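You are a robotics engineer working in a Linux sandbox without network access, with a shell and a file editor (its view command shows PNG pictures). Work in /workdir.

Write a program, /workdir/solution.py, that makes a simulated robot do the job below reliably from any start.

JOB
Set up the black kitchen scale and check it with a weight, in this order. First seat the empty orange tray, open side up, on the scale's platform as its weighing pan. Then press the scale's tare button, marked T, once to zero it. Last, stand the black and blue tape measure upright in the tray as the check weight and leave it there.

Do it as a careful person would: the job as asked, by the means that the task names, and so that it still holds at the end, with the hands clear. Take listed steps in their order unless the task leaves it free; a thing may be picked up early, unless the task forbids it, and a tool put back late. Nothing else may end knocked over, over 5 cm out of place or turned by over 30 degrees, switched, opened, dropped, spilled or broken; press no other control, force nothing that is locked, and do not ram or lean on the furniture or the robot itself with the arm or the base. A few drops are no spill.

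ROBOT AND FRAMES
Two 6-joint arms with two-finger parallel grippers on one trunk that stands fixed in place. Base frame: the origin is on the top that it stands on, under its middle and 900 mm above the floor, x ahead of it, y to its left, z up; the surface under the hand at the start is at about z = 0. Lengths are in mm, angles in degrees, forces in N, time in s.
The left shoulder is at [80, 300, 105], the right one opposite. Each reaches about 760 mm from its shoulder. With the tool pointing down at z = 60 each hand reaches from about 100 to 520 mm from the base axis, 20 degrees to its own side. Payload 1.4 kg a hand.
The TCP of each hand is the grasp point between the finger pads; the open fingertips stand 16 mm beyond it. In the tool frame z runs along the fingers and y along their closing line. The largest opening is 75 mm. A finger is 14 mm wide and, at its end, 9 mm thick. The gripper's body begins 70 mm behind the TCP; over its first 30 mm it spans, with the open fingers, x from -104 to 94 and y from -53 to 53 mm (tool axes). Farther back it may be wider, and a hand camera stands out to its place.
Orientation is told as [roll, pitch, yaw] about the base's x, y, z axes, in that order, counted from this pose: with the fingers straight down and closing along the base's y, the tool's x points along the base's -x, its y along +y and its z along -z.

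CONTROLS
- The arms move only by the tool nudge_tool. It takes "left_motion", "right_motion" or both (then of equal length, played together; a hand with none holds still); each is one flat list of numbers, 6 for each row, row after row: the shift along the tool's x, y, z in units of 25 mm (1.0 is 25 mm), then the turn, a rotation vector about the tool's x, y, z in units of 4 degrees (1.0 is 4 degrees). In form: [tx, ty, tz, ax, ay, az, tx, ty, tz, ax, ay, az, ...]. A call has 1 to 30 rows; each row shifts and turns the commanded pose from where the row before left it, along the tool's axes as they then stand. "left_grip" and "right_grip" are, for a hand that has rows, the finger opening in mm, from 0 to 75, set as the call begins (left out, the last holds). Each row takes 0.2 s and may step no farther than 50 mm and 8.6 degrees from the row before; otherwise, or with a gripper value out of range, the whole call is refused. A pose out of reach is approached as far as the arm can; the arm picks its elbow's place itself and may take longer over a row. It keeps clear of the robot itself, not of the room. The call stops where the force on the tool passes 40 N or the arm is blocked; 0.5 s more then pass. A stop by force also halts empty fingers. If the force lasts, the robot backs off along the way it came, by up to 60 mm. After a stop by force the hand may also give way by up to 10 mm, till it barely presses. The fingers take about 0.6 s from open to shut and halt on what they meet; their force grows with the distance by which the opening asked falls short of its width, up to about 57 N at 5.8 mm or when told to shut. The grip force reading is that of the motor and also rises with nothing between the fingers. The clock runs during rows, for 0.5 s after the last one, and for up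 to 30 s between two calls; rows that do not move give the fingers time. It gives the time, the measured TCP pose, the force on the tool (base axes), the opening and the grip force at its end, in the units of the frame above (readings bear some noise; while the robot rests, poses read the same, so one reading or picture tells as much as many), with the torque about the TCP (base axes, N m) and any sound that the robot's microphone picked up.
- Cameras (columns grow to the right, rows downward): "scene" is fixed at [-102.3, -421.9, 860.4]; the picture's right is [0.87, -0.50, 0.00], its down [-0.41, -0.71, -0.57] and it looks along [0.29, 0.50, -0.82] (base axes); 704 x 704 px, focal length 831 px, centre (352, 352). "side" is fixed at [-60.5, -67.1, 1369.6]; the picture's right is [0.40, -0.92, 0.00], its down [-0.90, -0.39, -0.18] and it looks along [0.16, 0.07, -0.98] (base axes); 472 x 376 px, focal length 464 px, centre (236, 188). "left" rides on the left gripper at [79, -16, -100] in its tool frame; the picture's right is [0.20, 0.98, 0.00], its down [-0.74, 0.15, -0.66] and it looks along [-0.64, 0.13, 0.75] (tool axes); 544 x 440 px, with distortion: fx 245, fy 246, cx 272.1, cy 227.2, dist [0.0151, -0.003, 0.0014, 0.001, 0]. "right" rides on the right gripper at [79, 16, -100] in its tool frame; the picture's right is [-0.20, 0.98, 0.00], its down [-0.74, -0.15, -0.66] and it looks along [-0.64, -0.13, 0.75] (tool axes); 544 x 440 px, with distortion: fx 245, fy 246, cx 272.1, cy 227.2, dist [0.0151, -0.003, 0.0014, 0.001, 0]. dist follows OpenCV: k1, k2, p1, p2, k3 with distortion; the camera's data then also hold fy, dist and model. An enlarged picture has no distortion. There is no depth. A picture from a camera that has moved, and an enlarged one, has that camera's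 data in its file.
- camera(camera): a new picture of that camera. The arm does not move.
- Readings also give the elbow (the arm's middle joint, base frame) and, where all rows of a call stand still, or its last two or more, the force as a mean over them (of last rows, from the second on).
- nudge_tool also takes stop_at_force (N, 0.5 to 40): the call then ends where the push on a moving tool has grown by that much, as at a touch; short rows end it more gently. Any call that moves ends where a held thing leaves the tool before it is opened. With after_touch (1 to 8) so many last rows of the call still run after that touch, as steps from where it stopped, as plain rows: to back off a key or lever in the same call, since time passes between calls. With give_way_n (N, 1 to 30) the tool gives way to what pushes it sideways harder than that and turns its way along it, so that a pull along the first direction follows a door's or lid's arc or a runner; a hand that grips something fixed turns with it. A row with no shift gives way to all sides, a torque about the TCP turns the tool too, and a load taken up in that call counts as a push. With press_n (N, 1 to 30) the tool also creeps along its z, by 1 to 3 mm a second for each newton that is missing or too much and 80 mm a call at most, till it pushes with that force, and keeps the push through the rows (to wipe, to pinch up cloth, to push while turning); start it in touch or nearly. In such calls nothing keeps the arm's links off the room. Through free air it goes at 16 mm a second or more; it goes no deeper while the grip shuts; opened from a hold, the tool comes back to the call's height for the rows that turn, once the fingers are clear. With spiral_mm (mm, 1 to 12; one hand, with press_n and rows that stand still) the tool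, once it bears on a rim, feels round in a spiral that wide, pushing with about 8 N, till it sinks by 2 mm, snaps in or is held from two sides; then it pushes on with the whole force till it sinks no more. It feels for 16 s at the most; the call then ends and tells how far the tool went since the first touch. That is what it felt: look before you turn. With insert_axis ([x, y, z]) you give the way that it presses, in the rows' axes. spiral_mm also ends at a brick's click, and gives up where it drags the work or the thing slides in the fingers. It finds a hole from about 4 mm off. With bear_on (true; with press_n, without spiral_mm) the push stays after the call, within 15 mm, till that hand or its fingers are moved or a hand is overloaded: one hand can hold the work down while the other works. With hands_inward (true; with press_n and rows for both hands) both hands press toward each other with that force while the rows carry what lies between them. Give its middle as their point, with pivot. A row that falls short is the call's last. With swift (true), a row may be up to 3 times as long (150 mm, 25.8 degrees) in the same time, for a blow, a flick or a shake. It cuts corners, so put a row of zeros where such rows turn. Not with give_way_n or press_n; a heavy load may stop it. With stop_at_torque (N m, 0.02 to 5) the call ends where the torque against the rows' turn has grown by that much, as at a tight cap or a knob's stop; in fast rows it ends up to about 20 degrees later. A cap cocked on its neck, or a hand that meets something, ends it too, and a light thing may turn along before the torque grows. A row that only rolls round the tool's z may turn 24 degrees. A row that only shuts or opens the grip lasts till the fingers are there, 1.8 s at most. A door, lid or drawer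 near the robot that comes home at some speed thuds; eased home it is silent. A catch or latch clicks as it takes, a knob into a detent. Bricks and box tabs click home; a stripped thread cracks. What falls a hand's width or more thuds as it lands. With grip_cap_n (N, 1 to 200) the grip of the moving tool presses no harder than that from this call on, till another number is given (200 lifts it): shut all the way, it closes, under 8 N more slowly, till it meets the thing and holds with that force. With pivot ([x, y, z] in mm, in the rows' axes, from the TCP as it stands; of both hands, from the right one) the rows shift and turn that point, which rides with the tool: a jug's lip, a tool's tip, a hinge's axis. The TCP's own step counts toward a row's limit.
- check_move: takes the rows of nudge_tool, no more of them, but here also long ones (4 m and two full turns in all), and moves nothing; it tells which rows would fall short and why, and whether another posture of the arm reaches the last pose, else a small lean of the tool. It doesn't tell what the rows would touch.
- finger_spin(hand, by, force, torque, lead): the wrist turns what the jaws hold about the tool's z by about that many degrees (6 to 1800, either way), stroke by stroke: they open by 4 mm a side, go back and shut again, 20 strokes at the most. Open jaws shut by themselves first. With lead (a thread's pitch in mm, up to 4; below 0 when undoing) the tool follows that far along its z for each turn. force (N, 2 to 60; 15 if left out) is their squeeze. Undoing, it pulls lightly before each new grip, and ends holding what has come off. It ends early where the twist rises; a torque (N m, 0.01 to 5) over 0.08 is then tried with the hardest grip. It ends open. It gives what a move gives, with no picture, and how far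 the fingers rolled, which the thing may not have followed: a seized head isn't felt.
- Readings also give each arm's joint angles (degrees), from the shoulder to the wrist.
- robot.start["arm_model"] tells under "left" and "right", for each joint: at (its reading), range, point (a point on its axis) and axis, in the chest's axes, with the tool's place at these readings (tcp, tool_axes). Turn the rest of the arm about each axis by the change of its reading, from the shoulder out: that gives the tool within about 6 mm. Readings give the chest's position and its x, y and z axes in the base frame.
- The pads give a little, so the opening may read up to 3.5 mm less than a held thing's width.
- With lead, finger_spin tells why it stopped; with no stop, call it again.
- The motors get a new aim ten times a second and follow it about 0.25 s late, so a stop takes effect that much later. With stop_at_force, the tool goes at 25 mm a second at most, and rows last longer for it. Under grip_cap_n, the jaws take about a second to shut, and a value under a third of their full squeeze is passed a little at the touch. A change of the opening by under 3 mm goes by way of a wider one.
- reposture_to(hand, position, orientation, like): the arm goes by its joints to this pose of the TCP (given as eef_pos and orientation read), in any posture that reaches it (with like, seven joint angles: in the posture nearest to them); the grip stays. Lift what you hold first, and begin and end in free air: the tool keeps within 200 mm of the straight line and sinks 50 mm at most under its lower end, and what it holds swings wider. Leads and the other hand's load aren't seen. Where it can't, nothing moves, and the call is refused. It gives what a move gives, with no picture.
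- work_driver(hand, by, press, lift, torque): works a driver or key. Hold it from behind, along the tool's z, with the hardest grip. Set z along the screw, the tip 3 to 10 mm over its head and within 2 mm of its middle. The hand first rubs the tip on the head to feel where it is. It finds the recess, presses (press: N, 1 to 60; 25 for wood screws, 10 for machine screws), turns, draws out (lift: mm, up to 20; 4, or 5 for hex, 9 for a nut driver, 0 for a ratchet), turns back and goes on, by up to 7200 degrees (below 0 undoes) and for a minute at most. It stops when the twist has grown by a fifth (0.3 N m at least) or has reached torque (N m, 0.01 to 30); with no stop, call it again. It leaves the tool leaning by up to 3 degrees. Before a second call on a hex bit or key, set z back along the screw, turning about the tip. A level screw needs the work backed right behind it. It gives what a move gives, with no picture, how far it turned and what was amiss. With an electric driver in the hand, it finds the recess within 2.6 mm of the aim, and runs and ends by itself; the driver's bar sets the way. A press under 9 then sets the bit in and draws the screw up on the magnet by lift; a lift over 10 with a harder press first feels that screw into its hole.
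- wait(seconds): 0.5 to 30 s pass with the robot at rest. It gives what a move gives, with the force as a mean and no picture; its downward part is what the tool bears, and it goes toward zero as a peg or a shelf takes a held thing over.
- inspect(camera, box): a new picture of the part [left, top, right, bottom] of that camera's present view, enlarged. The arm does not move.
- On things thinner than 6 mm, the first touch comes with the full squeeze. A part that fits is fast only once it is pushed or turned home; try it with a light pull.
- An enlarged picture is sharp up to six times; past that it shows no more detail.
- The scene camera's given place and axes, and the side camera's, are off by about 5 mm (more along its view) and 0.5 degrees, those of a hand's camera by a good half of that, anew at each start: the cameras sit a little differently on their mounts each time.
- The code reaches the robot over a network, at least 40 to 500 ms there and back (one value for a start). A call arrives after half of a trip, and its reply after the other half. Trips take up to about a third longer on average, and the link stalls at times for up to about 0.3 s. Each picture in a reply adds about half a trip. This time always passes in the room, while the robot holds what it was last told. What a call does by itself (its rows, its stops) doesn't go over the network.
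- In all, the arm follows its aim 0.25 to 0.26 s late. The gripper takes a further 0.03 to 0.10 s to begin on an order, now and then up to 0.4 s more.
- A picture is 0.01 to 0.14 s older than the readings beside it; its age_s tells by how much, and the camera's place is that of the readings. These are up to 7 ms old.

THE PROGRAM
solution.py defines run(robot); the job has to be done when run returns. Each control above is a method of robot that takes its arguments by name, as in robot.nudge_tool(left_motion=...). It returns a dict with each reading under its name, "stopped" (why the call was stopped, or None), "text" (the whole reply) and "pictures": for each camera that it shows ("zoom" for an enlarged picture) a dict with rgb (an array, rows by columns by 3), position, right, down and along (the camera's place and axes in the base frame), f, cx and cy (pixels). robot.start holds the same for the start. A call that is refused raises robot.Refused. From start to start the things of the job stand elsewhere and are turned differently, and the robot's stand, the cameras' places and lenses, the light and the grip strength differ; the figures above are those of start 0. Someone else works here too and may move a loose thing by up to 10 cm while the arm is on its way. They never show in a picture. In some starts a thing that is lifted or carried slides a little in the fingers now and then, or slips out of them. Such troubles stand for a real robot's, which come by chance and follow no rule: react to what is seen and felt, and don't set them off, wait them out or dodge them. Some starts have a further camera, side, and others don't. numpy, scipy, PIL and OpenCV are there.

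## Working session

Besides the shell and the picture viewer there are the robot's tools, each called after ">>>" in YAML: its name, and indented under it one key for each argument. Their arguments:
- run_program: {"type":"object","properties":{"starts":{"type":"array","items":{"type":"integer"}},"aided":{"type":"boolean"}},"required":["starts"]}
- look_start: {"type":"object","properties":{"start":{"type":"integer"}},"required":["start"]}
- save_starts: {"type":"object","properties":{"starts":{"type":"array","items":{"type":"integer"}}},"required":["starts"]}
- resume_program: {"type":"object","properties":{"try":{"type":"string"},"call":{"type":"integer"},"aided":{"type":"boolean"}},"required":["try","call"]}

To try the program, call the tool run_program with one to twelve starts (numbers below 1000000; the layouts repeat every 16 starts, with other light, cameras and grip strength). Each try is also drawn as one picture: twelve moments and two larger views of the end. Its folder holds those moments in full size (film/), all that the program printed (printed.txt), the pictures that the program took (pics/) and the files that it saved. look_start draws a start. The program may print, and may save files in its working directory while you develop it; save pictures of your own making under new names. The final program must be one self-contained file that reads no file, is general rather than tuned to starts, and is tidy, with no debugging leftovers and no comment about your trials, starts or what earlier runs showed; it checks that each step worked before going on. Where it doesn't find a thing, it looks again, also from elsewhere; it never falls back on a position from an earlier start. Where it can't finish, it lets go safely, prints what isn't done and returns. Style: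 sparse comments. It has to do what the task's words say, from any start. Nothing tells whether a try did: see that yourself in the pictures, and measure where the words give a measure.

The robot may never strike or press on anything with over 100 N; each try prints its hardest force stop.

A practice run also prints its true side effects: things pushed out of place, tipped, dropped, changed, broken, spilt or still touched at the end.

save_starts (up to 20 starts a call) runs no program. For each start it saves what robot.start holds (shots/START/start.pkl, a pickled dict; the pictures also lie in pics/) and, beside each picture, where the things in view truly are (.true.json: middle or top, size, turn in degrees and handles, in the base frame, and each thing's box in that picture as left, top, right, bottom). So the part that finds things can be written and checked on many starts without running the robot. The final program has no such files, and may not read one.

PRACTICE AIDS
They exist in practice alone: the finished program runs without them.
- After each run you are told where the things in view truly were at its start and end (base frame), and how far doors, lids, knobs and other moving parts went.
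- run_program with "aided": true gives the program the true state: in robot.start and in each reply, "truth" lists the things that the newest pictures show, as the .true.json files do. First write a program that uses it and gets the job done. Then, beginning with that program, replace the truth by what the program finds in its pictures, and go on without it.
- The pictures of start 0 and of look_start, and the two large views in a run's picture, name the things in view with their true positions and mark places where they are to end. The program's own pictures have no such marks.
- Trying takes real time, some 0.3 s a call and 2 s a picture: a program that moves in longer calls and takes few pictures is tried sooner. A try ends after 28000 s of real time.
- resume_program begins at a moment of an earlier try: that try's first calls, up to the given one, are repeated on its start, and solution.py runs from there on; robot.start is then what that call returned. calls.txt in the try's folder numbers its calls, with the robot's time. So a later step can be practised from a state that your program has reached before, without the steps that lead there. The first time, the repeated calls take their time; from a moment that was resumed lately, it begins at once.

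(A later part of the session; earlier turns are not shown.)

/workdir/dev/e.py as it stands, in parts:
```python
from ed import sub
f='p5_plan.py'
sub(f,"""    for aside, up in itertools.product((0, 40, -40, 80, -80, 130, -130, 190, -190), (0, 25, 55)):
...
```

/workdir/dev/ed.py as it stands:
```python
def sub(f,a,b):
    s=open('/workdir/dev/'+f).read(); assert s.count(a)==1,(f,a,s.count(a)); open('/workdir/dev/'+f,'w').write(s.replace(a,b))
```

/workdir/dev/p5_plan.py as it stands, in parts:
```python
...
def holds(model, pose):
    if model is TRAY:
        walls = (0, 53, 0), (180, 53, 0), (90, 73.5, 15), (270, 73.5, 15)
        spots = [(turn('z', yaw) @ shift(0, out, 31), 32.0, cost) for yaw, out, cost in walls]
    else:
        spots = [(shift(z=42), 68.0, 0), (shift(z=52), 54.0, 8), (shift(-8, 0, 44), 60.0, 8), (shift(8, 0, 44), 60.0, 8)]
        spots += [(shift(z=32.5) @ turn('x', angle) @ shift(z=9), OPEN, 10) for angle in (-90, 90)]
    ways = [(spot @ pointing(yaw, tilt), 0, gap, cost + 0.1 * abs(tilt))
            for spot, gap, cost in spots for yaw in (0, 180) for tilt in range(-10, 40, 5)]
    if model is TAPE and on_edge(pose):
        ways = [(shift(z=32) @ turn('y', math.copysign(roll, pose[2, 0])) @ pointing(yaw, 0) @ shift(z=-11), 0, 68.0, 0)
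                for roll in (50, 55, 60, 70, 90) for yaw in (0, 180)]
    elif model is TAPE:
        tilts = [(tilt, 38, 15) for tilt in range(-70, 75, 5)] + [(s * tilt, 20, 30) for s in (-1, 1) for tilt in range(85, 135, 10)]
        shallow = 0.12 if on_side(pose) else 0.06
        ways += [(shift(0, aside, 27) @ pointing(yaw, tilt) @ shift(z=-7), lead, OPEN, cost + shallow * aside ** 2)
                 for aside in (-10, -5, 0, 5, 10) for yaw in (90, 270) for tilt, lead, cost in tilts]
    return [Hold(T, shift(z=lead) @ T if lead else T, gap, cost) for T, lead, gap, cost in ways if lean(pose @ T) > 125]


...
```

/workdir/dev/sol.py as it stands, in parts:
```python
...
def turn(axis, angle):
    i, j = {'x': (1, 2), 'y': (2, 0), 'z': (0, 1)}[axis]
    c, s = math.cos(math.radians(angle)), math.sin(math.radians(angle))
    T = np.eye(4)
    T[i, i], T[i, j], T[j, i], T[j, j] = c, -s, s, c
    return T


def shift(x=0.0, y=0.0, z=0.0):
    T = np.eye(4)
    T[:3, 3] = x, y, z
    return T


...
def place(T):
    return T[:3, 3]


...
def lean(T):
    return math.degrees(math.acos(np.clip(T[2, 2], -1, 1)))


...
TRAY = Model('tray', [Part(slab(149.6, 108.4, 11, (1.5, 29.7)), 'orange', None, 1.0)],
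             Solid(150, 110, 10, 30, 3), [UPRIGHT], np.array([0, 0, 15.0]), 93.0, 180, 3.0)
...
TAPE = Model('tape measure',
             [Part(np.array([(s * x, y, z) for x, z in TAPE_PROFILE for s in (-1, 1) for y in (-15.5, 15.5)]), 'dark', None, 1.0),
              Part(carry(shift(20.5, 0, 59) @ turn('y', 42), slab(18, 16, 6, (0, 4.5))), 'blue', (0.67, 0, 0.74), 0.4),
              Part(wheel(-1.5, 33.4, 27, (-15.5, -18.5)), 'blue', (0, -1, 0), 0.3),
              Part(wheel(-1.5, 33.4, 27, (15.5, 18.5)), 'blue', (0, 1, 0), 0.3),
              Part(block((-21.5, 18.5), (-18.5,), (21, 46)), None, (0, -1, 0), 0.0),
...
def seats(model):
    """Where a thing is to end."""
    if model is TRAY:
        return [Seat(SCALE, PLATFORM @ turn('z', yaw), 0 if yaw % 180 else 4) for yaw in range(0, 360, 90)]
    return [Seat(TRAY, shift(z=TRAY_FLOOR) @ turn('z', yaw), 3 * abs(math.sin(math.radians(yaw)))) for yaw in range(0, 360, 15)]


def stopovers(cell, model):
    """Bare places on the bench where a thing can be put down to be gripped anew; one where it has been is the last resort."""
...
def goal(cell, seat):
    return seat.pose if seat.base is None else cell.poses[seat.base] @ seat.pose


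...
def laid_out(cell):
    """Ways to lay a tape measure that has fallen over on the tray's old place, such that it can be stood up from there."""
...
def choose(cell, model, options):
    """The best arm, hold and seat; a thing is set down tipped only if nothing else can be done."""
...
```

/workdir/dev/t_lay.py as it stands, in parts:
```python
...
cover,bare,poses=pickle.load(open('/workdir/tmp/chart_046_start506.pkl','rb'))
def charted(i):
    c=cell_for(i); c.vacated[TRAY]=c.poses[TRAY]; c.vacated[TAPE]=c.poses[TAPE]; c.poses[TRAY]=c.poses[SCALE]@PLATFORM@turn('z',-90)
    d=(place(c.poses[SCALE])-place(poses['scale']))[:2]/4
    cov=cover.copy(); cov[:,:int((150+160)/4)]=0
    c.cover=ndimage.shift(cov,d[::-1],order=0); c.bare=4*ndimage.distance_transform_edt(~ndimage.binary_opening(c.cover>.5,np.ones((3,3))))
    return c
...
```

```bash
cd /workdir; sed -n 640,1020p solution.py
```

```text
        fingers, body = moved(tool, tips + list(load)), moved(tool, back)
        (hand, thick), (own, wide) = spheres(fingers + body), spheres(arm[:2])
        if hand[:, 2].min() < 3:
            return -math.inf
        folded = (cdist(hand, own) - wide - thick[:, None]).min()
        # The robot stops the hand short of its body by its own readings; that is a hindrance, but no collision.
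        read = moved(forward(self.side, q - self.offsets), tips + back)
        guarded = min(self.margin(read, MAST_SOLIDS) - GUARD, 2.5 * (min(self.margin(read, MOUNT_SOLIDS), folded) - GUARD))
        return min(self.margin(fingers + body + arm[1:], self.solids), self.headroom(body if working else body + fingers) + 10,
                   folded, 3 * np.logaddexp(0, guarded / 3))


class Arm:
    """One arm. Its readings are off by joint offsets, which are learnt from what its camera sees."""

    def __init__(self, cell, side):
        self.cell, self.side = cell, side
        self.offsets = np.zeros(9)
        self.cov = np.diag([1.0, 1, 1, 2, 3, 3, 2.5, 2.5, 2.5]) ** 2
        self.learnt_at = self.joints_read
        self.held, self.hold, self.origin = None, None, None
        self.parking = self.tucked(55.0 * SIDES[side])
        self.mounted(cell.readings['pictures'][side])

    @property
    def other(self):
        return next(arm for arm in self.cell.arms if arm is not self)

    def reading(self, name):
        return self.cell.readings[f'{self.side}_{name}']

    @property
    def gap(self):
        return self.reading('finger_gap')

    @property
    def joints_read(self):
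        a, s = self.reading('joint angles'), SIDES[self.side]
        return np.array([-s * a[0], a[1], a[3], a[4], s * (a[5] - 90), s * a[6]])

    @property
    def joints(self):
        return self.joints_read + self.offsets[:6]

    @property
    def pose(self):
        return forward(self.side, self.joints)

    @property
    def load(self):
        return self.pose @ inv(self.hold)

    def pieces(self, q):
        hand = finger_pieces(self.gap) + palm_pieces(self.side, self.gap) + camera_pieces(self.side)
        return moved(forward(self.side, q), hand) + link_pieces(self.side, q)

    def slack(self, q):
        """How near any joint comes to its limit."""
        return min((q - self.offsets[:6] - JOINT_LOW).min(), (JOINT_HIGH + self.offsets[:6] - q).min())

    def solve(self, T, spare=0.0):
        """Joint angles for a pose, or None if any comes within spare of its limit."""
        q = inverse(self.side, T, 511 - 2.5 * spare)
        return q if q is not None and self.slack(q) > spare else None

    def swing(self, stops):
        """A path that runs evenly through the joints from stop to stop."""
        path = []
        for a, b in zip(stops, stops[1:]):
            poses = [forward(self.side, q) for q in np.linspace(a, b, 7)]
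            steps = 6 * max(max(d / 40, t / 7.5) for d, t in map(apart, poses, poses[1:]))
            path += list(np.linspace(a, b, 2 + int(steps))[1:])
        return path

    def glide(self, start, end, step, via=(), spare=0.0):
        """A path along straight lines that turns the tool the way round that its wrist allows, or None."""
        a, b = inverse(self.side, start, 516), self.solve(end, spare)
        if a is None or b is None:
            return None
        yaw = (b - a)[[0, 5]].sum()
        rest = turn('z', -yaw) @ end
        corners = np.array([place(start), *via, place(end)])
        along = np.r_[0, np.cumsum(np.linalg.norm(np.diff(corners, axis=0), axis=1) + 1e-6)]
        path = []
        for s in np.linspace(0, 1, 2 + int(max(along[-1] / step, max(abs(yaw), apart(start, end)[1]) * 4 / step)))[1:]:
            T = turn('z', s * yaw) @ blend(start, rest, s)
            T[:3, 3] = [np.interp(s * along[-1], along, c) for c in corners.T]
            path.append(self.solve(T, min(spare - 1, 2)))
        return None if any(q is None for q in path) else path

    def rows(self, path):
        if path is None:
            raise Setback(f'the {self.side} hand cannot get there')
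        poses = [forward(self.side, q) for q in [self.joints_read, *np.clip(np.array(path) - self.offsets[:6], JOINT_LOW, JOINT_HIGH)]]
        rows = []
        for a, b in zip(poses, poses[1:]):
            d, t = apart(a, b)
            stops = [blend(a, b, s) for s in np.linspace(0, 1, 2 + int(max(d / 48, t / 8.3)))]
            rows += [np.r_[place(inv(p) @ n) / 25, rotvec(p, n) / 4] for p, n in zip(stops, stops[1:])]
        return rows

    def nudge(self, rows, gap=None, **options):
        if gap is not None:
            options[f'{self.side}_grip'] = float(min(gap, OPEN))
        stopped = self.cell.call('nudge_tool', **{f'{self.side}_motion': [float(v) for v in np.ravel(rows)]}, **options)['stopped']
        if self.held and self.gap < LEAST_GAP[self.held]:
            raise Setback(f'the {self.held.name} slipped out of the fingers')
        return stopped

    def follow(self, path, gap=None, chunk=12, **options):
        if path is None:
            raise Setback(f'the {self.side} hand cannot get there')
        for part in np.array_split(np.array(path), math.ceil(len(path) / chunk)):
            stopped = self.nudge(self.rows(part)[:30], gap, **options)
            gap = None
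            if stopped:
                raise Setback(f'the {self.side} arm was stopped: {stopped}')
        if apart(self.pose, forward(self.side, path[-1]))[0] > 30:
            raise Setback(f'the {self.side} hand fell short')

    def go(self, T, step=20.0, gap=None, **options):
        self.follow(self.glide(self.pose, T, step), gap, **options)

    def settle(self, T, within=2.0):
        for _ in range(2):
            if max(apart(self.pose, T)) > within:
                self.go(T, 10)

    def upward(self, height):
        """The row that moves the tool straight up."""
        return np.r_[self.pose[2, :3] * height / 25, 0, 0, 0]

    def lower(self, T):
        """Go down in short steps to a pose, or until something bears the tool."""
        free = self.reading('contact_force')[2]
        for _ in range(20):
            height, force = place(self.pose)[2] - place(T)[2], self.reading('contact_force')[2]
            if height < 1.5 or force > max(free + 3, 0.5):
                break
            free = min(free, force)
            self.nudge(self.rows(self.glide(self.pose, shift(z=max(height - 5, 0)) @ T, 10))[:27] + [np.zeros(6)] * 3)

    def withdraw(self):
        """Back off along the fingers, leaning the hand if the wrist needs it, or else straight up."""
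        pitch_axis = (inv(self.pose) @ turn('z', self.joints[0]))[:3, 1]
        ends = (self.pose @ shift(z=-back) @ twist(-tilt * pitch_axis) for back in (50, 35, 20) for tilt in (0, 6, 12))
        try:
            self.follow(next(filter(None, (self.glide(self.pose, end, 12) for end in ends)), None))
        except Setback:
            self.go(shift(z=45) @ self.pose, 12)

    def grip(self, gap):
        self.nudge(np.zeros((4, 6)), gap)

    @staticmethod
    def tucked(azimuth, roll=0.0):
        return np.array([azimuth, *TUCKED, 0.0, roll])

    def way_out(self, room, q, gap):
        """Small steps of the joints from q toward more room."""
        steps, trail = np.array([(*s, 0, 0) for s in itertools.product((-2, 0, 2), (-2, 0, 2), (-3, 0, 3), (-3, 0, 3))]), [q]
        while room.clearance(trail[-1], gap) < ROOMY and len(trail) < 12:
            trail.append(max(trail[-1] + steps, key=lambda p: room.clearance(p, gap) + 5 * min(self.slack(p) - 2, 0)))
        return trail

    def way(self, room, start, goal, gap):
        """The shortest of a few paths between two sets of joint angles that leaves enough room, or None."""
        out, back = self.way_out(room, start, gap), self.way_out(room, goal, gap)[::-1]
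        a, b = out[-1], back[0]
        middle = (a + b) / 2
        ends, high = (self.tucked(a[0], a[5]), self.tucked(b[0], b[5])), self.tucked(middle[0], middle[5])
        ways = [[], [(middle + high) / 2], [high], [(a + ends[0]) / 2, (b + ends[1]) / 2], ends,
                [ends[0], self.tucked(a[0]), self.tucked(b[0]), ends[1]]]
        paths = [self.swing([a, *way, b]) for way in ways]
        enough = min(ROOMY + 10, room.clearance(a, gap) - 2, room.clearance(b, gap) - 2)
        margins = [min(enough, *(room.clearance(q, gap) for q in path)) for path in paths]
        return out[1:] + paths[int(np.argmax(margins))] + back[1:] if max(margins) >= min(enough, 5) else None

    def route(self, goal, gap=None):
        """A path for the empty hand to the joint angles goal, if need be with a stop in the open, or None."""
        room, wide = Room(self, self.cell.poses), max(self.gap, gap or 0)
        for via in [], [self.tucked(-35.0 * SIDES[self.side])], [self.parking]:
            stops = [self.joints, *via, goal]
            legs = [self.way(room, a, b, wide) for a, b in zip(stops, stops[1:])]
            if all(legs):
                return sum(legs, [])
        return None

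    def travel(self, goal, gap=None):
        if goal is not self.parking:
            self.other.park()
        path = None if goal is None else self.route(goal, gap)
        if path is None:
            raise Setback(f'no free way for the {self.side} arm')
        self.follow(path, gap)

    def park(self):
        """Get out of the way; tells whether that took a move."""
        away = np.abs(self.joints - self.parking).max() > 12
        if away:
            self.travel(self.parking)
        return away

    def mounted(self, picture, tone=None):
        """A view with the camera's place on the tool, whose error is learnt from where it shows the open fingers."""
        view, (roll, pitch, yaw) = View(picture, tone), self.reading('orientation')
        view.mount = inv(shift(*self.reading('eef_pos')) @ turn('z', yaw) @ turn('y', pitch) @ turn('x', roll) @ DOWN) @ view.pose
        def poses(x):
            return UPRIGHT, shift(*self.offsets[6:] + x[6:9]) @ view.mount @ twist(x[9:])
        if tone is None and self.gap > OPEN - 10 and self.cov[6:, 6:].trace() > 0.6:
            found = fit(view, finger_model(self.gap), poses, block_diag(self.cov, 0.1 * np.eye(3)), searches=(7, 5, 3, 2), noise=0.8)
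            if found.length > 170:
                self.offsets, self.cov = self.offsets + found.x[:9], found.cov[:9, :9]
        return view

    def view(self, box=None, tone=None):
        """A picture of the hand's camera, placed where the camera is believed to be."""
        if box is None:
            picture = self.cell.call('camera', camera=self.side)['pictures'][self.side]
        else:
            picture = self.cell.call('inspect', camera=self.side, box=box)['pictures']['zoom']
        view = self.mounted(picture, tone)
        view.pose = self.camera(view, self.offsets)
        own = self.pieces(self.joints)
        return view.behind(own[:4], 4).behind(own[7:9] + self.other.pieces(self.other.joints) + MAST_POLE, 8)

    def camera(self, view, offsets):
        return forward(self.side, self.joints_read + offsets[:6]) @ shift(*offsets[6:]) @ view.mount

    def measure(self, view, model, pose, spread, start):
        """Fit a thing that is expected at pose, together with the arm's offsets and their scatter."""
        def poses(x):
            return displaced(model, pose, x), self.camera(view, self.offsets + x[6:15]) @ shift(*x[15:18]) @ twist(x[18:])
        travel = np.abs(self.joints_read - self.learnt_at)
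        drift = np.r_[0.15 + 0.015 * travel + 0.006 * travel.max(), 0, 0, 0]
        cov = block_diag(np.diag(spread) ** 2, self.cov + np.diag(drift) ** 2, np.diag([1.2] * 3 + [0.5] * 3) ** 2)
        return fit(view, model, poses, cov, displacement(model, pose, start))

    def learn(self, view, found):
        self.offsets, self.cov, self.learnt_at = self.offsets + found.x[6:15], found.cov[6:15, 6:15], self.joints_read
        view.pose = self.camera(view, self.offsets)


# ---------------------------------------------------------------- finding the things

NEIGHBOURS = (JAR, GLUE_STICK)

# Scatter of a believed pose, along and about the base's axes.
EXACT = 0.5, 0.5, 0.5, 0.3, 0.3, 0.3
CLOSE = 2.5, 2.5, 0.5, 0.4, 0.4, 2
ROUGH = 3.5, 3.5, 0.5, 0.4, 0.4, 1.5
UNKNOWN = 25, 25, 0.5, 0.4, 0.4, 15
ASKEW = 25, 25, 10, 10, 10, 15


class Cell:
    """The robot with its cameras, and what it knows of the bench."""

    def __init__(self, robot):
        self.robot, self.readings = robot, robot.start
        self.arms = [Arm(self, side) for side in SIDES]
        self.cameras = [name for name in ('scene', 'side') if name in robot.start['pictures']]
        self.aims, self.poses, self.spreads, self.vacated = {}, {}, {}, {}
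        self.failed_grips, self.askew, self.dropped = [], set(), set()
        self.cover, self.bare = np.zeros(CHART_CELLS[::-1]), np.full(CHART_CELLS[::-1], 1e3)
        self.pressed = self.clicked = self.tared = self.tumbled = self.looked_back = False

    def call(self, control, **arguments):
        try:
            reply = getattr(self.robot, control)(**arguments)
        except self.robot.Refused as refusal:
            raise Setback(f'{control} was refused: {refusal}') from None
        if 'time_s' in reply:
            self.readings = reply
        return reply

    def fixed_view(self, camera, box=None, tone=None):
        """A picture of a fixed camera, whose place is corrected by where it shows the mast."""
        if box is None:
            picture = self.call('camera', camera=camera)['pictures'][camera]
        else:
            picture = self.call('inspect', camera=camera, box=box)['pictures']['zoom']
        view, robot = View(picture, tone), MAST_POLE + [p for arm in self.arms for p in arm.pieces(arm.joints)]
        if box is None and camera not in self.aims:
            clear = view.behind(robot, 4)
            ring = fit_fixed(clear, RING, match(clear, RING, UPRIGHT, 26, [0])[1])
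            if convincing(RING, ring):
                self.aims[camera] = shift(*-place(ring.pose))
        view.pose = self.aims.get(camera, UPRIGHT) @ view.pose
        return view.behind(robot, 4)

    def among_others(self, view, model):
        others = {SCALE: (TRAY, TAPE, JAR, RING), TRAY: (TAPE, JAR, RING), TAPE: (JAR, RING), RING: (TAPE,)}.get(model, ())
        return self.among(view, others, 3)

    def among(self, view, models, margin):
        poses = {RING: UPRIGHT, **self.poses, **{arm.held: arm.load for arm in self.arms if arm.held}}
        return view.behind([p for m in models if m in poses for p in moved(poses[m], body(m))], margin)

    def chart(self, view):
        """Note where other things cover the bench, and how far each bare spot is from them."""
        if all(model in self.poses for model in (SCALE, TRAY, TAPE)):
            maps, seen = self.among(view, (SCALE, TRAY, TAPE), 8).overhead(CHART_CORNER, CHART_CELLS, CHART_GRAIN, 0, ['wood'])
            self.cover += seen['wood'] - 3 * maps['wood']
            self.bare = CHART_GRAIN * ndimage.distance_transform_edt(~ndimage.binary_opening(self.cover > 0.5, np.ones((3, 3))))

    def crowding(self, pieces):
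        """By how much these pieces together come too near to what covers the bench."""
        def leeway(points, radius):
            level = ndimage.map_coordinates(self.bare, (points[:, 1::-1] - CHART_CORNER[::-1]).T / CHART_GRAIN - 0.5, order=1)
            return np.hypot(level, np.maximum(points[:, 2] - CLUTTER, 0)).min() - radius
        return sum(max(ROOMY - leeway(*piece), 0) for piece in pieces)

    def covers(self, base, spot, margin=0.0):
        if base not in self.poses:
            return False
        x, y, _ = carry(inv(self.poses[base]), (spot[0], spot[1], 0))
        return abs(x) < base.solid.length / 2 + margin and abs(y) < base.solid.width / 2 + margin

    def resting(self, model, spot, stance):
        """The thing in that stance on whatever lies under the spot."""
        bases = {TRAY: {SCALE: SCALE.solid.height}, TAPE: {SCALE: SCALE.solid.height, TRAY: TRAY_FLOOR}}.get(model, {})
        return shift(spot[0], spot[1], sum(top for base, top in bases.items() if self.covers(base, spot))) @ stance

    def levelled(self, model, pose):
        stance = nearest_stance(model, pose)
        flat = pose @ inv(stance)
        return self.resting(model, place(flat), turn('z', heading(flat)) @ stance)

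    def candidates(self, view, model, spots, reach):
        found = [match(view, model, self.resting(model, spot, stance), reach, range(0, model.symmetry, 12))
                 for spot in spots for stance in model.stances if not on_edge(stance)]
        return [self.levelled(model, pose) for score, pose in sorted(found, key=lambda f: -f[0])[:3] if score > 0.25]

    def spot(self, camera, view, model):
        """Look for a thing in a fixed camera's picture, and make sure of it in an enlarged one."""
        whole = self.among_others(view, model)
        for pose in self.candidates(whole, model, likely_spots(whole, model, 6), 45):
            box = view.box(carry(pose, model.middle), model.radius + 45)
            if box:
                close = self.among_others(self.fixed_view(camera, box, view.tone), model)
                score, pose = match(close, model, pose, 15, range(0, model.symmetry, 6))
                found = fit_fixed(close, model, pose)
                if score > 0.55 and convincing(model, found):
                    self.poses[model], self.spreads[model] = found.pose, ROUGH
                    return True
        return False

    def survey(self, models):
        """Find things with the fixed cameras; gives those that they don't show."""
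        missing = list(models)
        for camera in self.cameras:
            if missing:
                view = self.fixed_view(camera)
                missing = [model for model in missing if not self.spot(camera, view, model)]
                self.chart(view)
        return missing

    def accept(self, arm, view, model, found):
        if model not in self.askew and model not in NEIGHBOURS:
            arm.learn(view, found)
        self.poses[model], self.spreads[model] = found.pose, CLOSE

    def track(self, arm, view, model):
        """Measure a thing in a hand's picture near where it was last seen; one that has fallen may rest askew."""
        close, known, spread = self.among_others(view, model), self.poses[model], ASKEW
        if model not in self.askew:
            known, spread = self.levelled(model, known), self.spreads[model]
        start = match(close, model, known, 60, range(-12, 13, 4) if model.symmetry > 1 else [0])[1]
        found = max((arm.measure(close, model, known, spread, s) for s in (known, start)), key=strength)
        if found.surprise > 25 and model not in self.askew:
            found = arm.measure(close, model, self.levelled(model, found.pose), UNKNOWN, found.pose)
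        if convincing(model, found, apart(found.pose, known)[0] < 25) and found.surprise < 25:
            self.accept(arm, view, model, found)
            return True
        return False

    def search(self, arm, view, model, spots, reach):
        """Look for a thing in a hand's picture in any stance, also resting askew on something."""
        close = self.among_others(view, model)
        starts = self.candidates(close, model, spots, reach)
```

```bash
cd /workdir/dev; cat > pics.py <<'EOF'
import sys, glob, os, cv2, numpy as np
d = glob.glob(f'/workdir/runs/{sys.argv[1]}*')[0]
names = sys.argv[2].split(',')
w = int(sys.argv[3]) if len(sys.argv) > 3 else 4
tiles = []
for n in names:
    p = glob.glob(f'{d}/pics/{int(n):03d}_*.png')[0]
    t = cv2.resize(cv2.imread(p), (440, 356))
    cv2.putText(t, os.path.basename(p)[:-4], (5, 22), 0, 0.7, (0, 255, 255), 2)
    tiles.append(t)
while len(tiles) % w:
    tiles.append(np.zeros_like(tiles[0]))
cv2.imwrite('/workdir/tmp/a.png', np.vstack([np.hstack(tiles[i:i + w]) for i in range(0, len(tiles), w)]))
EOF
python3 pics.py 051_start420 76,79,90,91,92,96,98,108,110,132,205,210,219,227,229,231
```

```text
(no output)
```

View /workdir/tmp/a.png

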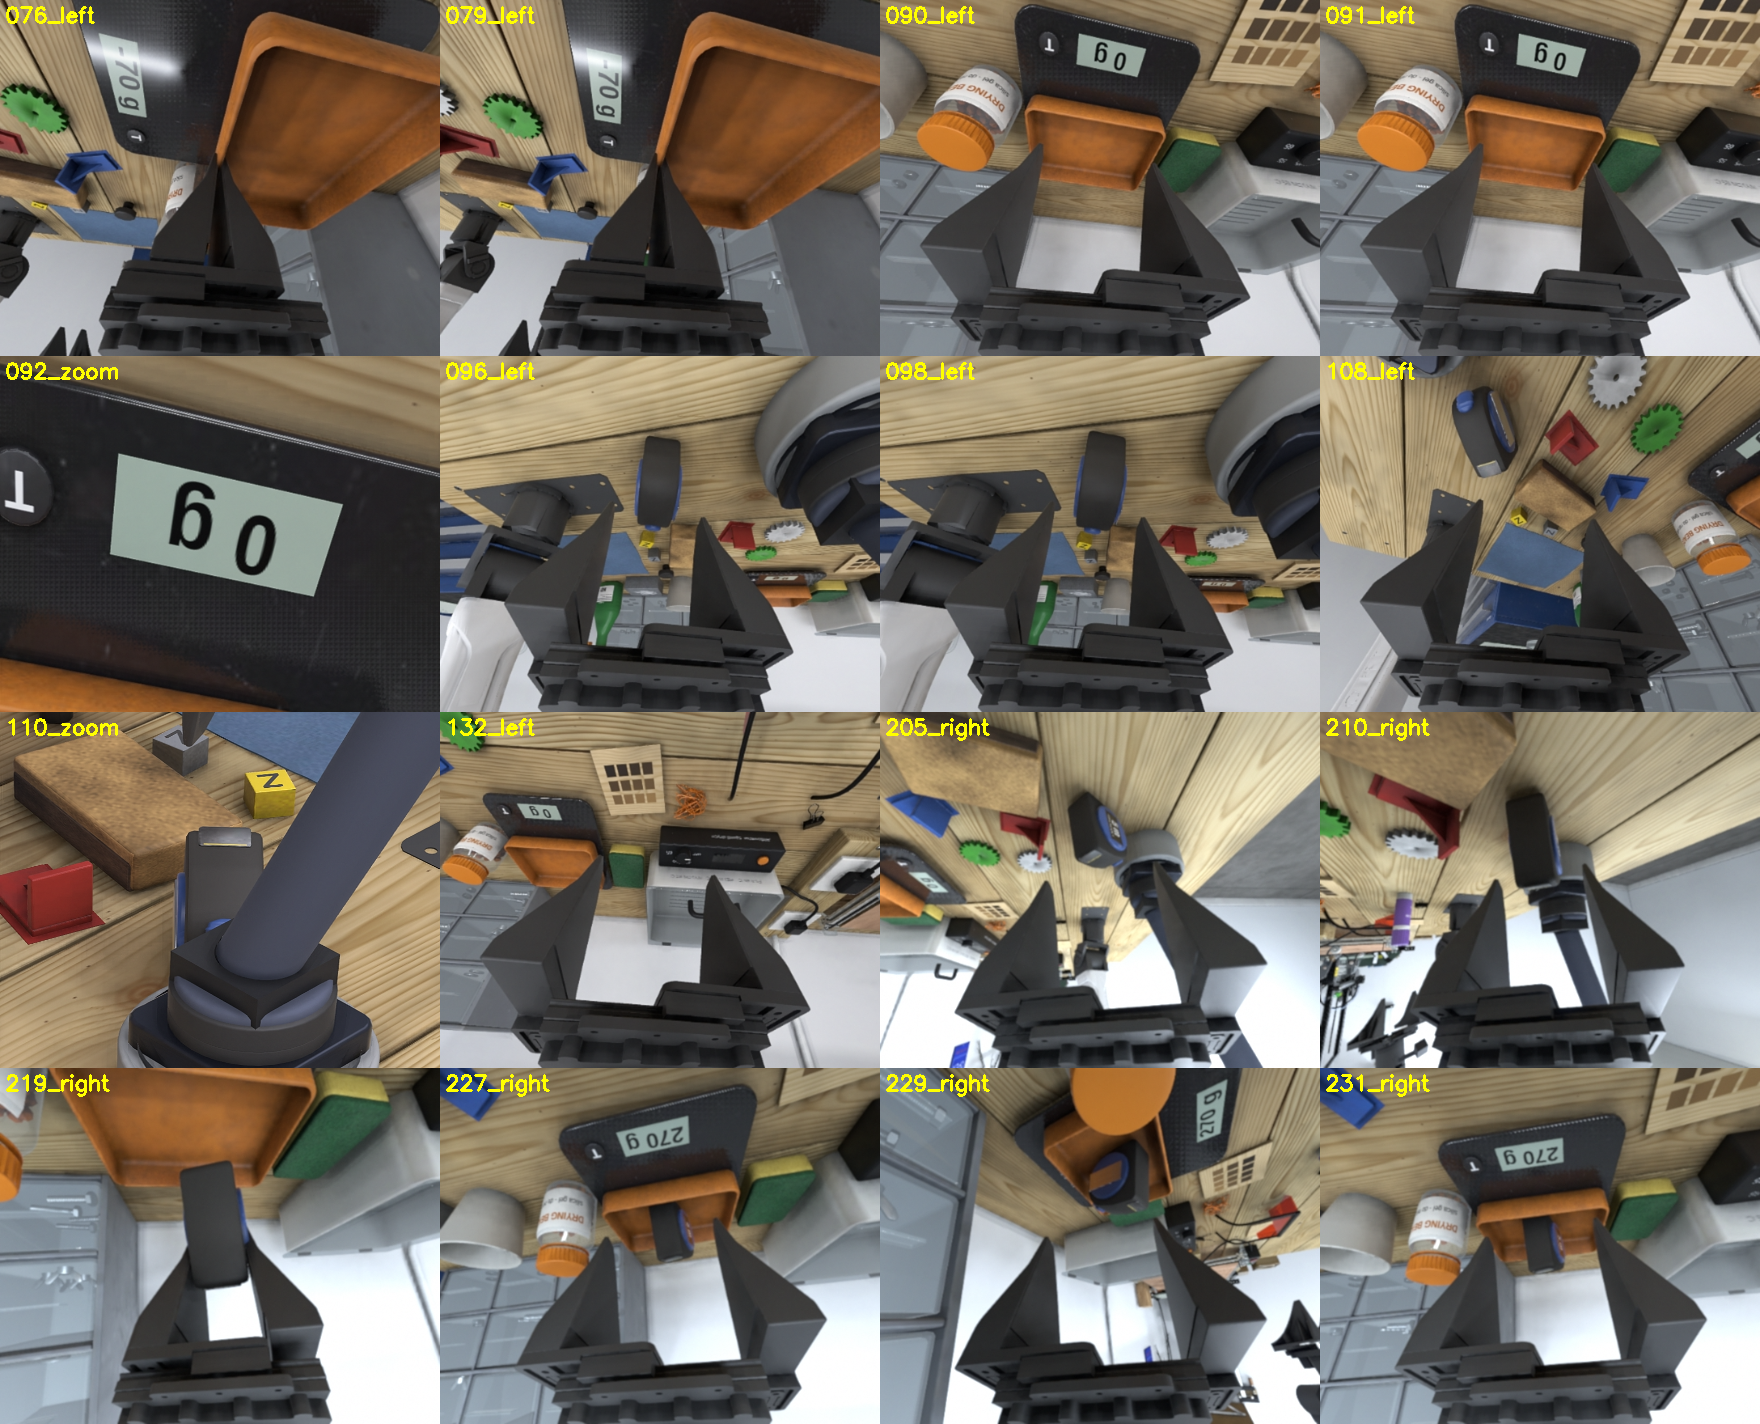

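```bash
cd /workdir/dev; cat t_lay2.py; echo ------; cat t_plan.py; echo ------; cat exp13.py; echo -----; cat exp14.py; echo; cat exp15.py; echo; cat build.py; sed -n 600,640p /workdir/solution.py
```

```text
from t_lay import *
def job(a):
    i,k=a
    c=charted(i); T=c.vacated[TAPE]; c.poses[TAPE]=shift(*place(T))@shift(25,20)@turn('z',heading(T))@TAPE.stances[k]; t0=time.time(); line=str(a)
    for _ in range(3):
        try: p=choose(c,TAPE,seats(TAPE)+laid_out(c)+stopovers(c,TAPE))
        except Setback: line+=' FAIL'; break
        P=goal(c,p.seat); line+=f' | crowd {hazard(p.arm,c.poses[TAPE],p.hold):.0f} {show(p)} top->{np.degrees(np.arctan2(P[1,2],P[0,2])):.0f}'
        if p.seat.base or lean(P)<45:
            path=carry_path(p.arm,TAPE,p.hold.pose,lifted(TAPE,c.poses[TAPE]),lifted(TAPE,P),6)
            line+=' low %s'%np.array([lowest(TAPE,forward(p.arm.side,q)@inv(p.hold.pose)) for q in path[::3]]).round().astype(int)
            break
        c.poses[TAPE]=shift(3,-4)@P
    return line+f' {time.time()-t0:.0f}s'
if __name__=='__main__':
    with Pool(2) as Q:
        for l in Q.imap(job,[(0,1),(1,2),(4,1),(7,2),(11,1),(14,2)]): print(l,flush=True)
------
import sol,sys
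from vis import *
sol.note=lambda *a:None
class R:
    pass
def cell_for(i):
    s=pickle.load(open(f'../shots/{i}/start.pkl','rb')); tr=truth(json.load(open(f'../shots/{i}/pics/000_side.true.json'))['things'])
    r=R(); r.start=s; c=Cell(r); c.readings=dict(s)
    for side,sg in SIDES.items(): c.readings[side+'_joint angles']=[-55,-12,0,95,85,90,0]
    c.poses={m:tr[m.name] for m in (SCALE,TRAY,TAPE,JAR,GLUE_STICK)}; c.vacated={}
    return c
def show(a): return f'{a.arm.side} {a.score:.0f} {a.room:.0f} hold {place(a.hold.pose)} yaw {heading(a.hold.pose @ DOWN):.0f} tilt {np.degrees(np.arcsin(-a.hold.pose[2, 0])):.0f} seat {place(a.seat.pose)} {heading(a.seat.pose):.0f} {lean(a.seat.pose):.0f}'
if __name__=='__main__':
  for i in range(16):
    c=cell_for(i); line=f'{i}'; t0=time.time()
    for m in (TRAY,TAPE):
        try: p=choose(c,m,seats(m)+stopovers(c,m)); line+=' | '+show(p); c.vacated[m]=c.poses[m]; c.poses[m]=goal(c,p.seat)
        except Setback as e: line+=' | FAIL'
    _,a,q,_=viewpoint(c,SCALE); _,b,_,T=press_station(c); line+=f' | view {a.side[0]} {heading(forward(a.side,q)@DOWN):.0f} {180-lean(forward(a.side,q)):.0f} press {b.side[0]} {heading(T@DOWN):.0f} {180-lean(T):.0f}'
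    print(line,f'{time.time()-t0:.1f}s')
------
import os
_EXP = {}
_choose, _release = choose, release
def choose(cell, model, options):
    n = int(os.getcwd().split('start')[-1])
    if model is TAPE and not _EXP.get('done'):
        want = 1 if n % 3 else -1
        for opts in ([s for s in options if s.base], options):
            for plan in itertools.islice((p for p in plans(cell, model, cell.poses[model], opts, (-60, 60)) if p.seat.pose[2, 0] * want > 0.5), 10):
                if carry_path(plan.arm, model, plan.hold.pose, lifted(model, cell.poses[model]), lifted(model, goal(cell, plan.seat)), 6):
                    note('EXP plan', plan.arm.side, model, plan.score, plan.room, plan, None)
                    return plan
    return _choose(cell, model, options)
def release(cell, arm, gap):
    model = arm.held
    _release(cell, arm, gap)
    if model is TAPE and not _EXP.get('done'):
        _EXP['done'] = cell.tumbled = True
        cell.poses[TAPE] = cell.poses[TAPE] @ inv(nearest_stance(TAPE, cell.poses[TAPE]))
        note('DROP', place(cell.poses[TAPE]))
-----
if int(os.getcwd().split('start')[-1]) >= 496:
    _EXP['done'] = True
    _init = Cell.__init__
    def _new(self, robot):
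        _init(self, robot)
        self.tumbled = True
    Cell.__init__ = _new

import os
_pick = pick
_EXP = {}
def pick(cell, model, options):
    plan = _pick(cell, model, options)
    if model is TAPE and not _EXP:
        _EXP['done'] = True
        arm = plan.arm
        rng = np.random.default_rng(int(os.getcwd().split('start')[-1]))
        path = carry_path(arm, TAPE, arm.hold, arm.load, lifted(TAPE, goal(cell, plan.seat)))
        n = int(rng.uniform(0, 0.55) * len(path))
        if n:
            arm.follow(path[:n], chunk=7)
        pose, room, first = arm.load, Room(arm, cell.poses, TAPE), rng.choice((1, -1))
        for angle, sign in itertools.product((68, 60, 52, 44), (first, -first)):
            end = displaced(TAPE, pose, np.r_[0, 0, 0, angle * sign * pose[:3, 0]])
            end = shift(z=55 - lowest(TAPE, end)) @ end
            path = arm.glide(arm.pose, end @ arm.hold, 15, spare=3)
            if path and min(room.clearance(q, 60, True) for q in path) > 6:
                arm.follow(path)
                break
        note('DROP', place(arm.load), lean(arm.load))
        cell.call('nudge_tool', **{f'{arm.side}_motion': [0.0] * 18, f'{arm.side}_grip': 75.0})
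        arm.nudge(np.zeros((3, 6)), 0)
    return plan

import sys,glob,re
src='\n'.join(open(p).read() for p in sorted(glob.glob('/workdir/dev/p[0-9]_*.py')))
open('/workdir/dev/sol.py','w').write(src)
if len(sys.argv)==1: src=re.sub(r'(?m)^ *note\(.*\n','',src)
for extra in sys.argv[1:]: src+='\n'+open('/workdir/dev/'+extra).read()
open('/workdir/solution.py','w').write(src)


TUCKED = (-12.0, 95.0, 85.0)
CLUTTER = 42.0
ROOMY = 25.0
GUARD = 7.0
MAST_SOLIDS = [(solid, UPRIGHT) for solid in MAST_FOOT]
MOUNT_SOLIDS = [(ARM_MOUNT, shift(*foot(side))) for side in SIDES]
OPEN = 75.0
LEAST_GAP = {TRAY: 1.0, TAPE: 20.0}


class Room:
    """What one arm has to keep clear of."""

    def __init__(self, arm, poses, without=None):
        self.side, self.offsets = arm.side, arm.offsets[:6]
        self.solids = MAST_SOLIDS + [(m.solid, pose) for m, pose in poses.items() if m is not without]
        self.balls = spheres(MAST_POLE + arm.other.pieces(arm.other.parking))
        stops = [poses[m] for m in (TAPE, TRAY, SCALE) if m in poses] + [*arm.cell.vacated.values()] + [arm.origin] * bool(arm.held)
        stops = [place(pose)[:2] for pose in stops]
        self.track = np.vstack([strut(a, b, 30) for a in stops for b in stops]) if stops else np.zeros((1, 2))

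    def margin(self, pieces, solids):
        points, radii = spheres(pieces)
        nearest = (cdist(points, self.balls[0]) - self.balls[1]).min(1)
        for solid, pose in solids:
            nearest = np.minimum(nearest, distance(solid, pose, points))
        return (nearest - radii).min()

    def headroom(self, pieces):
        """Margin over clutter, which is taken to be low near the things of the job and taller away from them."""
        points, radii = spheres(pieces)
        away = cdist(points[:, :2], self.track).min(1) + radii / 2
        return (points[:, 2] - radii - CLUTTER - np.clip(1.3 * (away - 120), 0, 100)).min()

    def clearance(self, q, gap, working=False, load=()):
        """Least margin round the arm; working fingers may go down among the clutter."""
        tool, arm = forward(self.side, q), link_pieces(self.side, q)
        tips, back = finger_pieces(gap), palm_pieces(self.side, gap) + camera_pieces(self.side)
        fingers, body = moved(tool, tips + list(load)), moved(tool, back)
```

```bash
cd /workdir/dev; cat t_lay.py | head -30; cat > t_solve.py <<'EOF'
"""is there a chain of moves from a fallen tape in the tray? usage: t_solve.py layouts stances yaws"""
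from t_lay import *
def job(a):
    i,k,yaw=a
    c=charted(i); c.poses[TAPE]=shift(*place(c.poses[TRAY]))@shift(z=3)@turn('z',yaw)@TAPE.stances[k]; t0=time.time(); line=str(a)
    for _ in range(4):
        try: p=choose(c,TAPE,seats(TAPE)+laid_out(c)+stopovers(c,TAPE))
        except Setback: line+=' FAIL'; break
        P=goal(c,p.seat); line+=f' | {p.arm.side[0]} {p.score:.0f}/{p.room:.0f} ->{"tray" if p.seat.base else "bench"} {lean(P):.0f}'
        if p.seat.base or lean(P)<45: break
        c.poses[TAPE]=shift(3,-4)@P
    else: line+=' LOOP'
    return line+f' {time.time()-t0:.0f}s'
if __name__=='__main__':
    jobs=list(itertools.product(*[[int(v) for v in s.split(',')] for s in sys.argv[1:4]]))
    with Pool(2) as Q:
        for l in Q.imap(job,jobs): print(l,flush=True)
EOF
time python3 t_solve.py 0,4 3 0,45,90,135,180,225,270,315
```

```text
from t_plan import *
from multiprocessing import Pool
PAN={0:(498,70),1:(498,20),4:(448,70),7:(498,-430),11:(498,120),14:(448,20)}
cover,bare,poses=pickle.load(open('/workdir/tmp/chart_046_start506.pkl','rb'))
def charted(i):
    c=cell_for(i); c.vacated[TRAY]=c.poses[TRAY]; c.vacated[TAPE]=c.poses[TAPE]; c.poses[TRAY]=c.poses[SCALE]@PLATFORM@turn('z',-90)
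    d=(place(c.poses[SCALE])-place(poses['scale']))[:2]/4
    cov=cover.copy(); cov[:,:int((150+160)/4)]=0
    c.cover=ndimage.shift(cov,d[::-1],order=0); c.bare=4*ndimage.distance_transform_edt(~ndimage.binary_opening(c.cover>.5,np.ones((3,3))))
    return c
def job(a):
    i,k,yaw,dx,dy=a
    c=charted(i); P=shift(dx,dy)@shift(*place(c.vacated[TRAY]))@turn('z',yaw)@TAPE.stances[k]; c.poses[TAPE]=P; t0=time.time()
    p=next(plans(c,TAPE,P,seats(TAPE),tips(P)),None)
    if not p: return f'{a} none'
    return f'{a} top->{np.degrees(np.arctan2(P[1,2],P[0,2])):.0f} crowd {hazard(p.arm,P,p.hold):.0f} {show(p)} {time.time()-t0:.1f}s'
if __name__=='__main__':
    with Pool(2) as Q:
        for l in Q.map(job,[(i,1,yaw,0,0) for i in map(int,sys.argv[1:]) for yaw in range(0,360,30)]): print(l)
(0, 3, 0) | l 40/25 ->bench 101 | l -15/15 ->tray 26 27s
(0, 3, 45) | r 21/16 ->bench 101 | l -11/13 ->tray 33 27s
(0, 3, 90) FAIL 8s
(0, 3, 135) FAIL 10s
(0, 3, 180) FAIL 8s
(0, 3, 225) FAIL 9s
(0, 3, 270) | l 20/10 ->bench 101 | l -15/15 ->tray 26 20s
(0, 3, 315) | l 30/18 ->bench 101 | l -15/15 ->tray 26 20s
(4, 3, 0) | l 34/25 ->bench 101 | l -17/15 ->tray 33 29s
(4, 3, 45) | r 30/18 ->bench 101 | l -30/23 ->tray 33 26s
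(4, 3, 90) FAIL 9s
(4, 3, 135) FAIL 9s
(4, 3, 180) FAIL 12s
(4, 3, 225) FAIL 11s
(4, 3, 270) | l 21/10 ->bench 101 | l -30/23 ->tray 33 24s
(4, 3, 315) | l 24/18 ->bench 101 | l -17/15 ->tray 33 26s
real	2m22.279s
user	4m35.514s
sys	0m0.679s
```

```bash
cd /workdir/dev; mkdir -p old/v049; cp p?_*.py old/v049/; python3 - <<'EOF'
from ed import sub
sub('p5_plan.py', "for roll in (50, 55, 60, 70, 90) for yaw in (0, 180)]", "for roll in (50, 55, 60, 70, 90, 105, 120, 135) for yaw in (0, 180)]")
EOF
python3 build.py; time python3 t_solve.py 0,7,11 3 90,135,180,225; time python3 t_solve.py 0,7 1 0,45,90,135,180,225,270,315
```

```text
(0, 3, 90) | l 9/10 ->bench 101 | l -11/13 ->tray 33 27s
(0, 3, 135) | l 27/18 ->bench 101 | l -11/13 ->tray 33 27s
(0, 3, 180) | l 29/23 ->bench 101 | l -11/13 ->tray 33 40s
(0, 3, 225) | r 4/17 ->bench 101 | l -21/23 ->tray 33 33s
(7, 3, 90) | r 3/8 ->bench 101 | r -6/25 ->tray 33 27s
(7, 3, 135) | r 29/18 ->bench 101 | r -7/21 ->tray 33 28s
(7, 3, 180) | r 38/25 ->bench 101 | r -7/21 ->tray 33 26s
(7, 3, 225) | r 26/16 ->bench 101 | r -7/21 ->tray 33 27s
(11, 3, 90) | l 7/10 ->bench 101 | l -21/15 ->tray 33 32s
(11, 3, 135) | l 27/18 ->bench 101 | l -25/11 ->tray 33 37s
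(11, 3, 180) | l 28/25 ->bench 101 | l -21/25 ->tray 33 25s
(11, 3, 225) FAIL 10s
(0, 1, 0) | l -3/12 ->bench 90 | l -42/9 ->tray 18 132s
(0, 1, 45) | r 0/9 ->bench 90 | l -34/8 ->tray 18 121s
(0, 1, 90) | l -8/14 ->bench 90 | l -34/8 ->tray 18 155s
(0, 1, 135) | l -13/8 ->bench 90 | l -34/8 ->tray 18 154s
Still running in the background as job /tmp/bash_jobs.1000/140be179e17e (pid 9784).
real	2m54.025s
user	5m37.898s
sys	0m0.569s
```

```bash
cd /workdir/dev; cat /tmp/bash_jobs.1000/140be179e17e/stdout | tail -22; cat /tmp/bash_jobs.1000/140be179e17e/rc 2>/dev/null; grep -n "for roll in" p5_plan.py
```

```text
(0, 3, 180) | l 29/23 ->bench 101 | l -11/13 ->tray 33 40s
(0, 3, 225) | r 4/17 ->bench 101 | l -21/23 ->tray 33 33s
(7, 3, 90) | r 3/8 ->bench 101 | r -6/25 ->tray 33 27s
(7, 3, 135) | r 29/18 ->bench 101 | r -7/21 ->tray 33 28s
(7, 3, 180) | r 38/25 ->bench 101 | r -7/21 ->tray 33 26s
(7, 3, 225) | r 26/16 ->bench 101 | r -7/21 ->tray 33 27s
(11, 3, 90) | l 7/10 ->bench 101 | l -21/15 ->tray 33 32s
(11, 3, 135) | l 27/18 ->bench 101 | l -25/11 ->tray 33 37s
(11, 3, 180) | l 28/25 ->bench 101 | l -21/25 ->tray 33 25s
(11, 3, 225) FAIL 10s
(0, 1, 0) | l -3/12 ->bench 90 | l -42/9 ->tray 18 132s
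(0, 1, 45) | r 0/9 ->bench 90 | l -34/8 ->tray 18 121s
(0, 1, 90) | l -8/14 ->bench 90 | l -34/8 ->tray 18 155s
(0, 1, 135) | l -13/8 ->bench 90 | l -34/8 ->tray 18 154s
(0, 1, 180) | l -12/12 ->bench 90 | l -34/8 ->tray 18 136s
(0, 1, 225) | r -12/9 ->bench 90 | l -42/9 ->tray 18 137s
(0, 1, 270) | l -13/11 ->bench 90 | l -42/9 ->tray 18 169s
(0, 1, 315) | l -7/9 ->bench 90 | l -42/9 ->tray 18 167s
(7, 1, 0) | r 8/10 ->bench 90 | r -33/10 ->tray 18 79s
(7, 1, 45) | r -14/3 ->bench 90 | r -33/10 ->tray 18 83s
(7, 1, 90) | r -27/14 ->bench 108 | r 17/22 ->bench 90 | r -33/10 ->tray 18 87s
(7, 1, 135) | r -29/5 ->bench 90 | r -33/10 ->tray 18 60s
25:                for roll in (50, 55, 60, 70, 90, 105, 120, 135) for yaw in (0, 180)]
```

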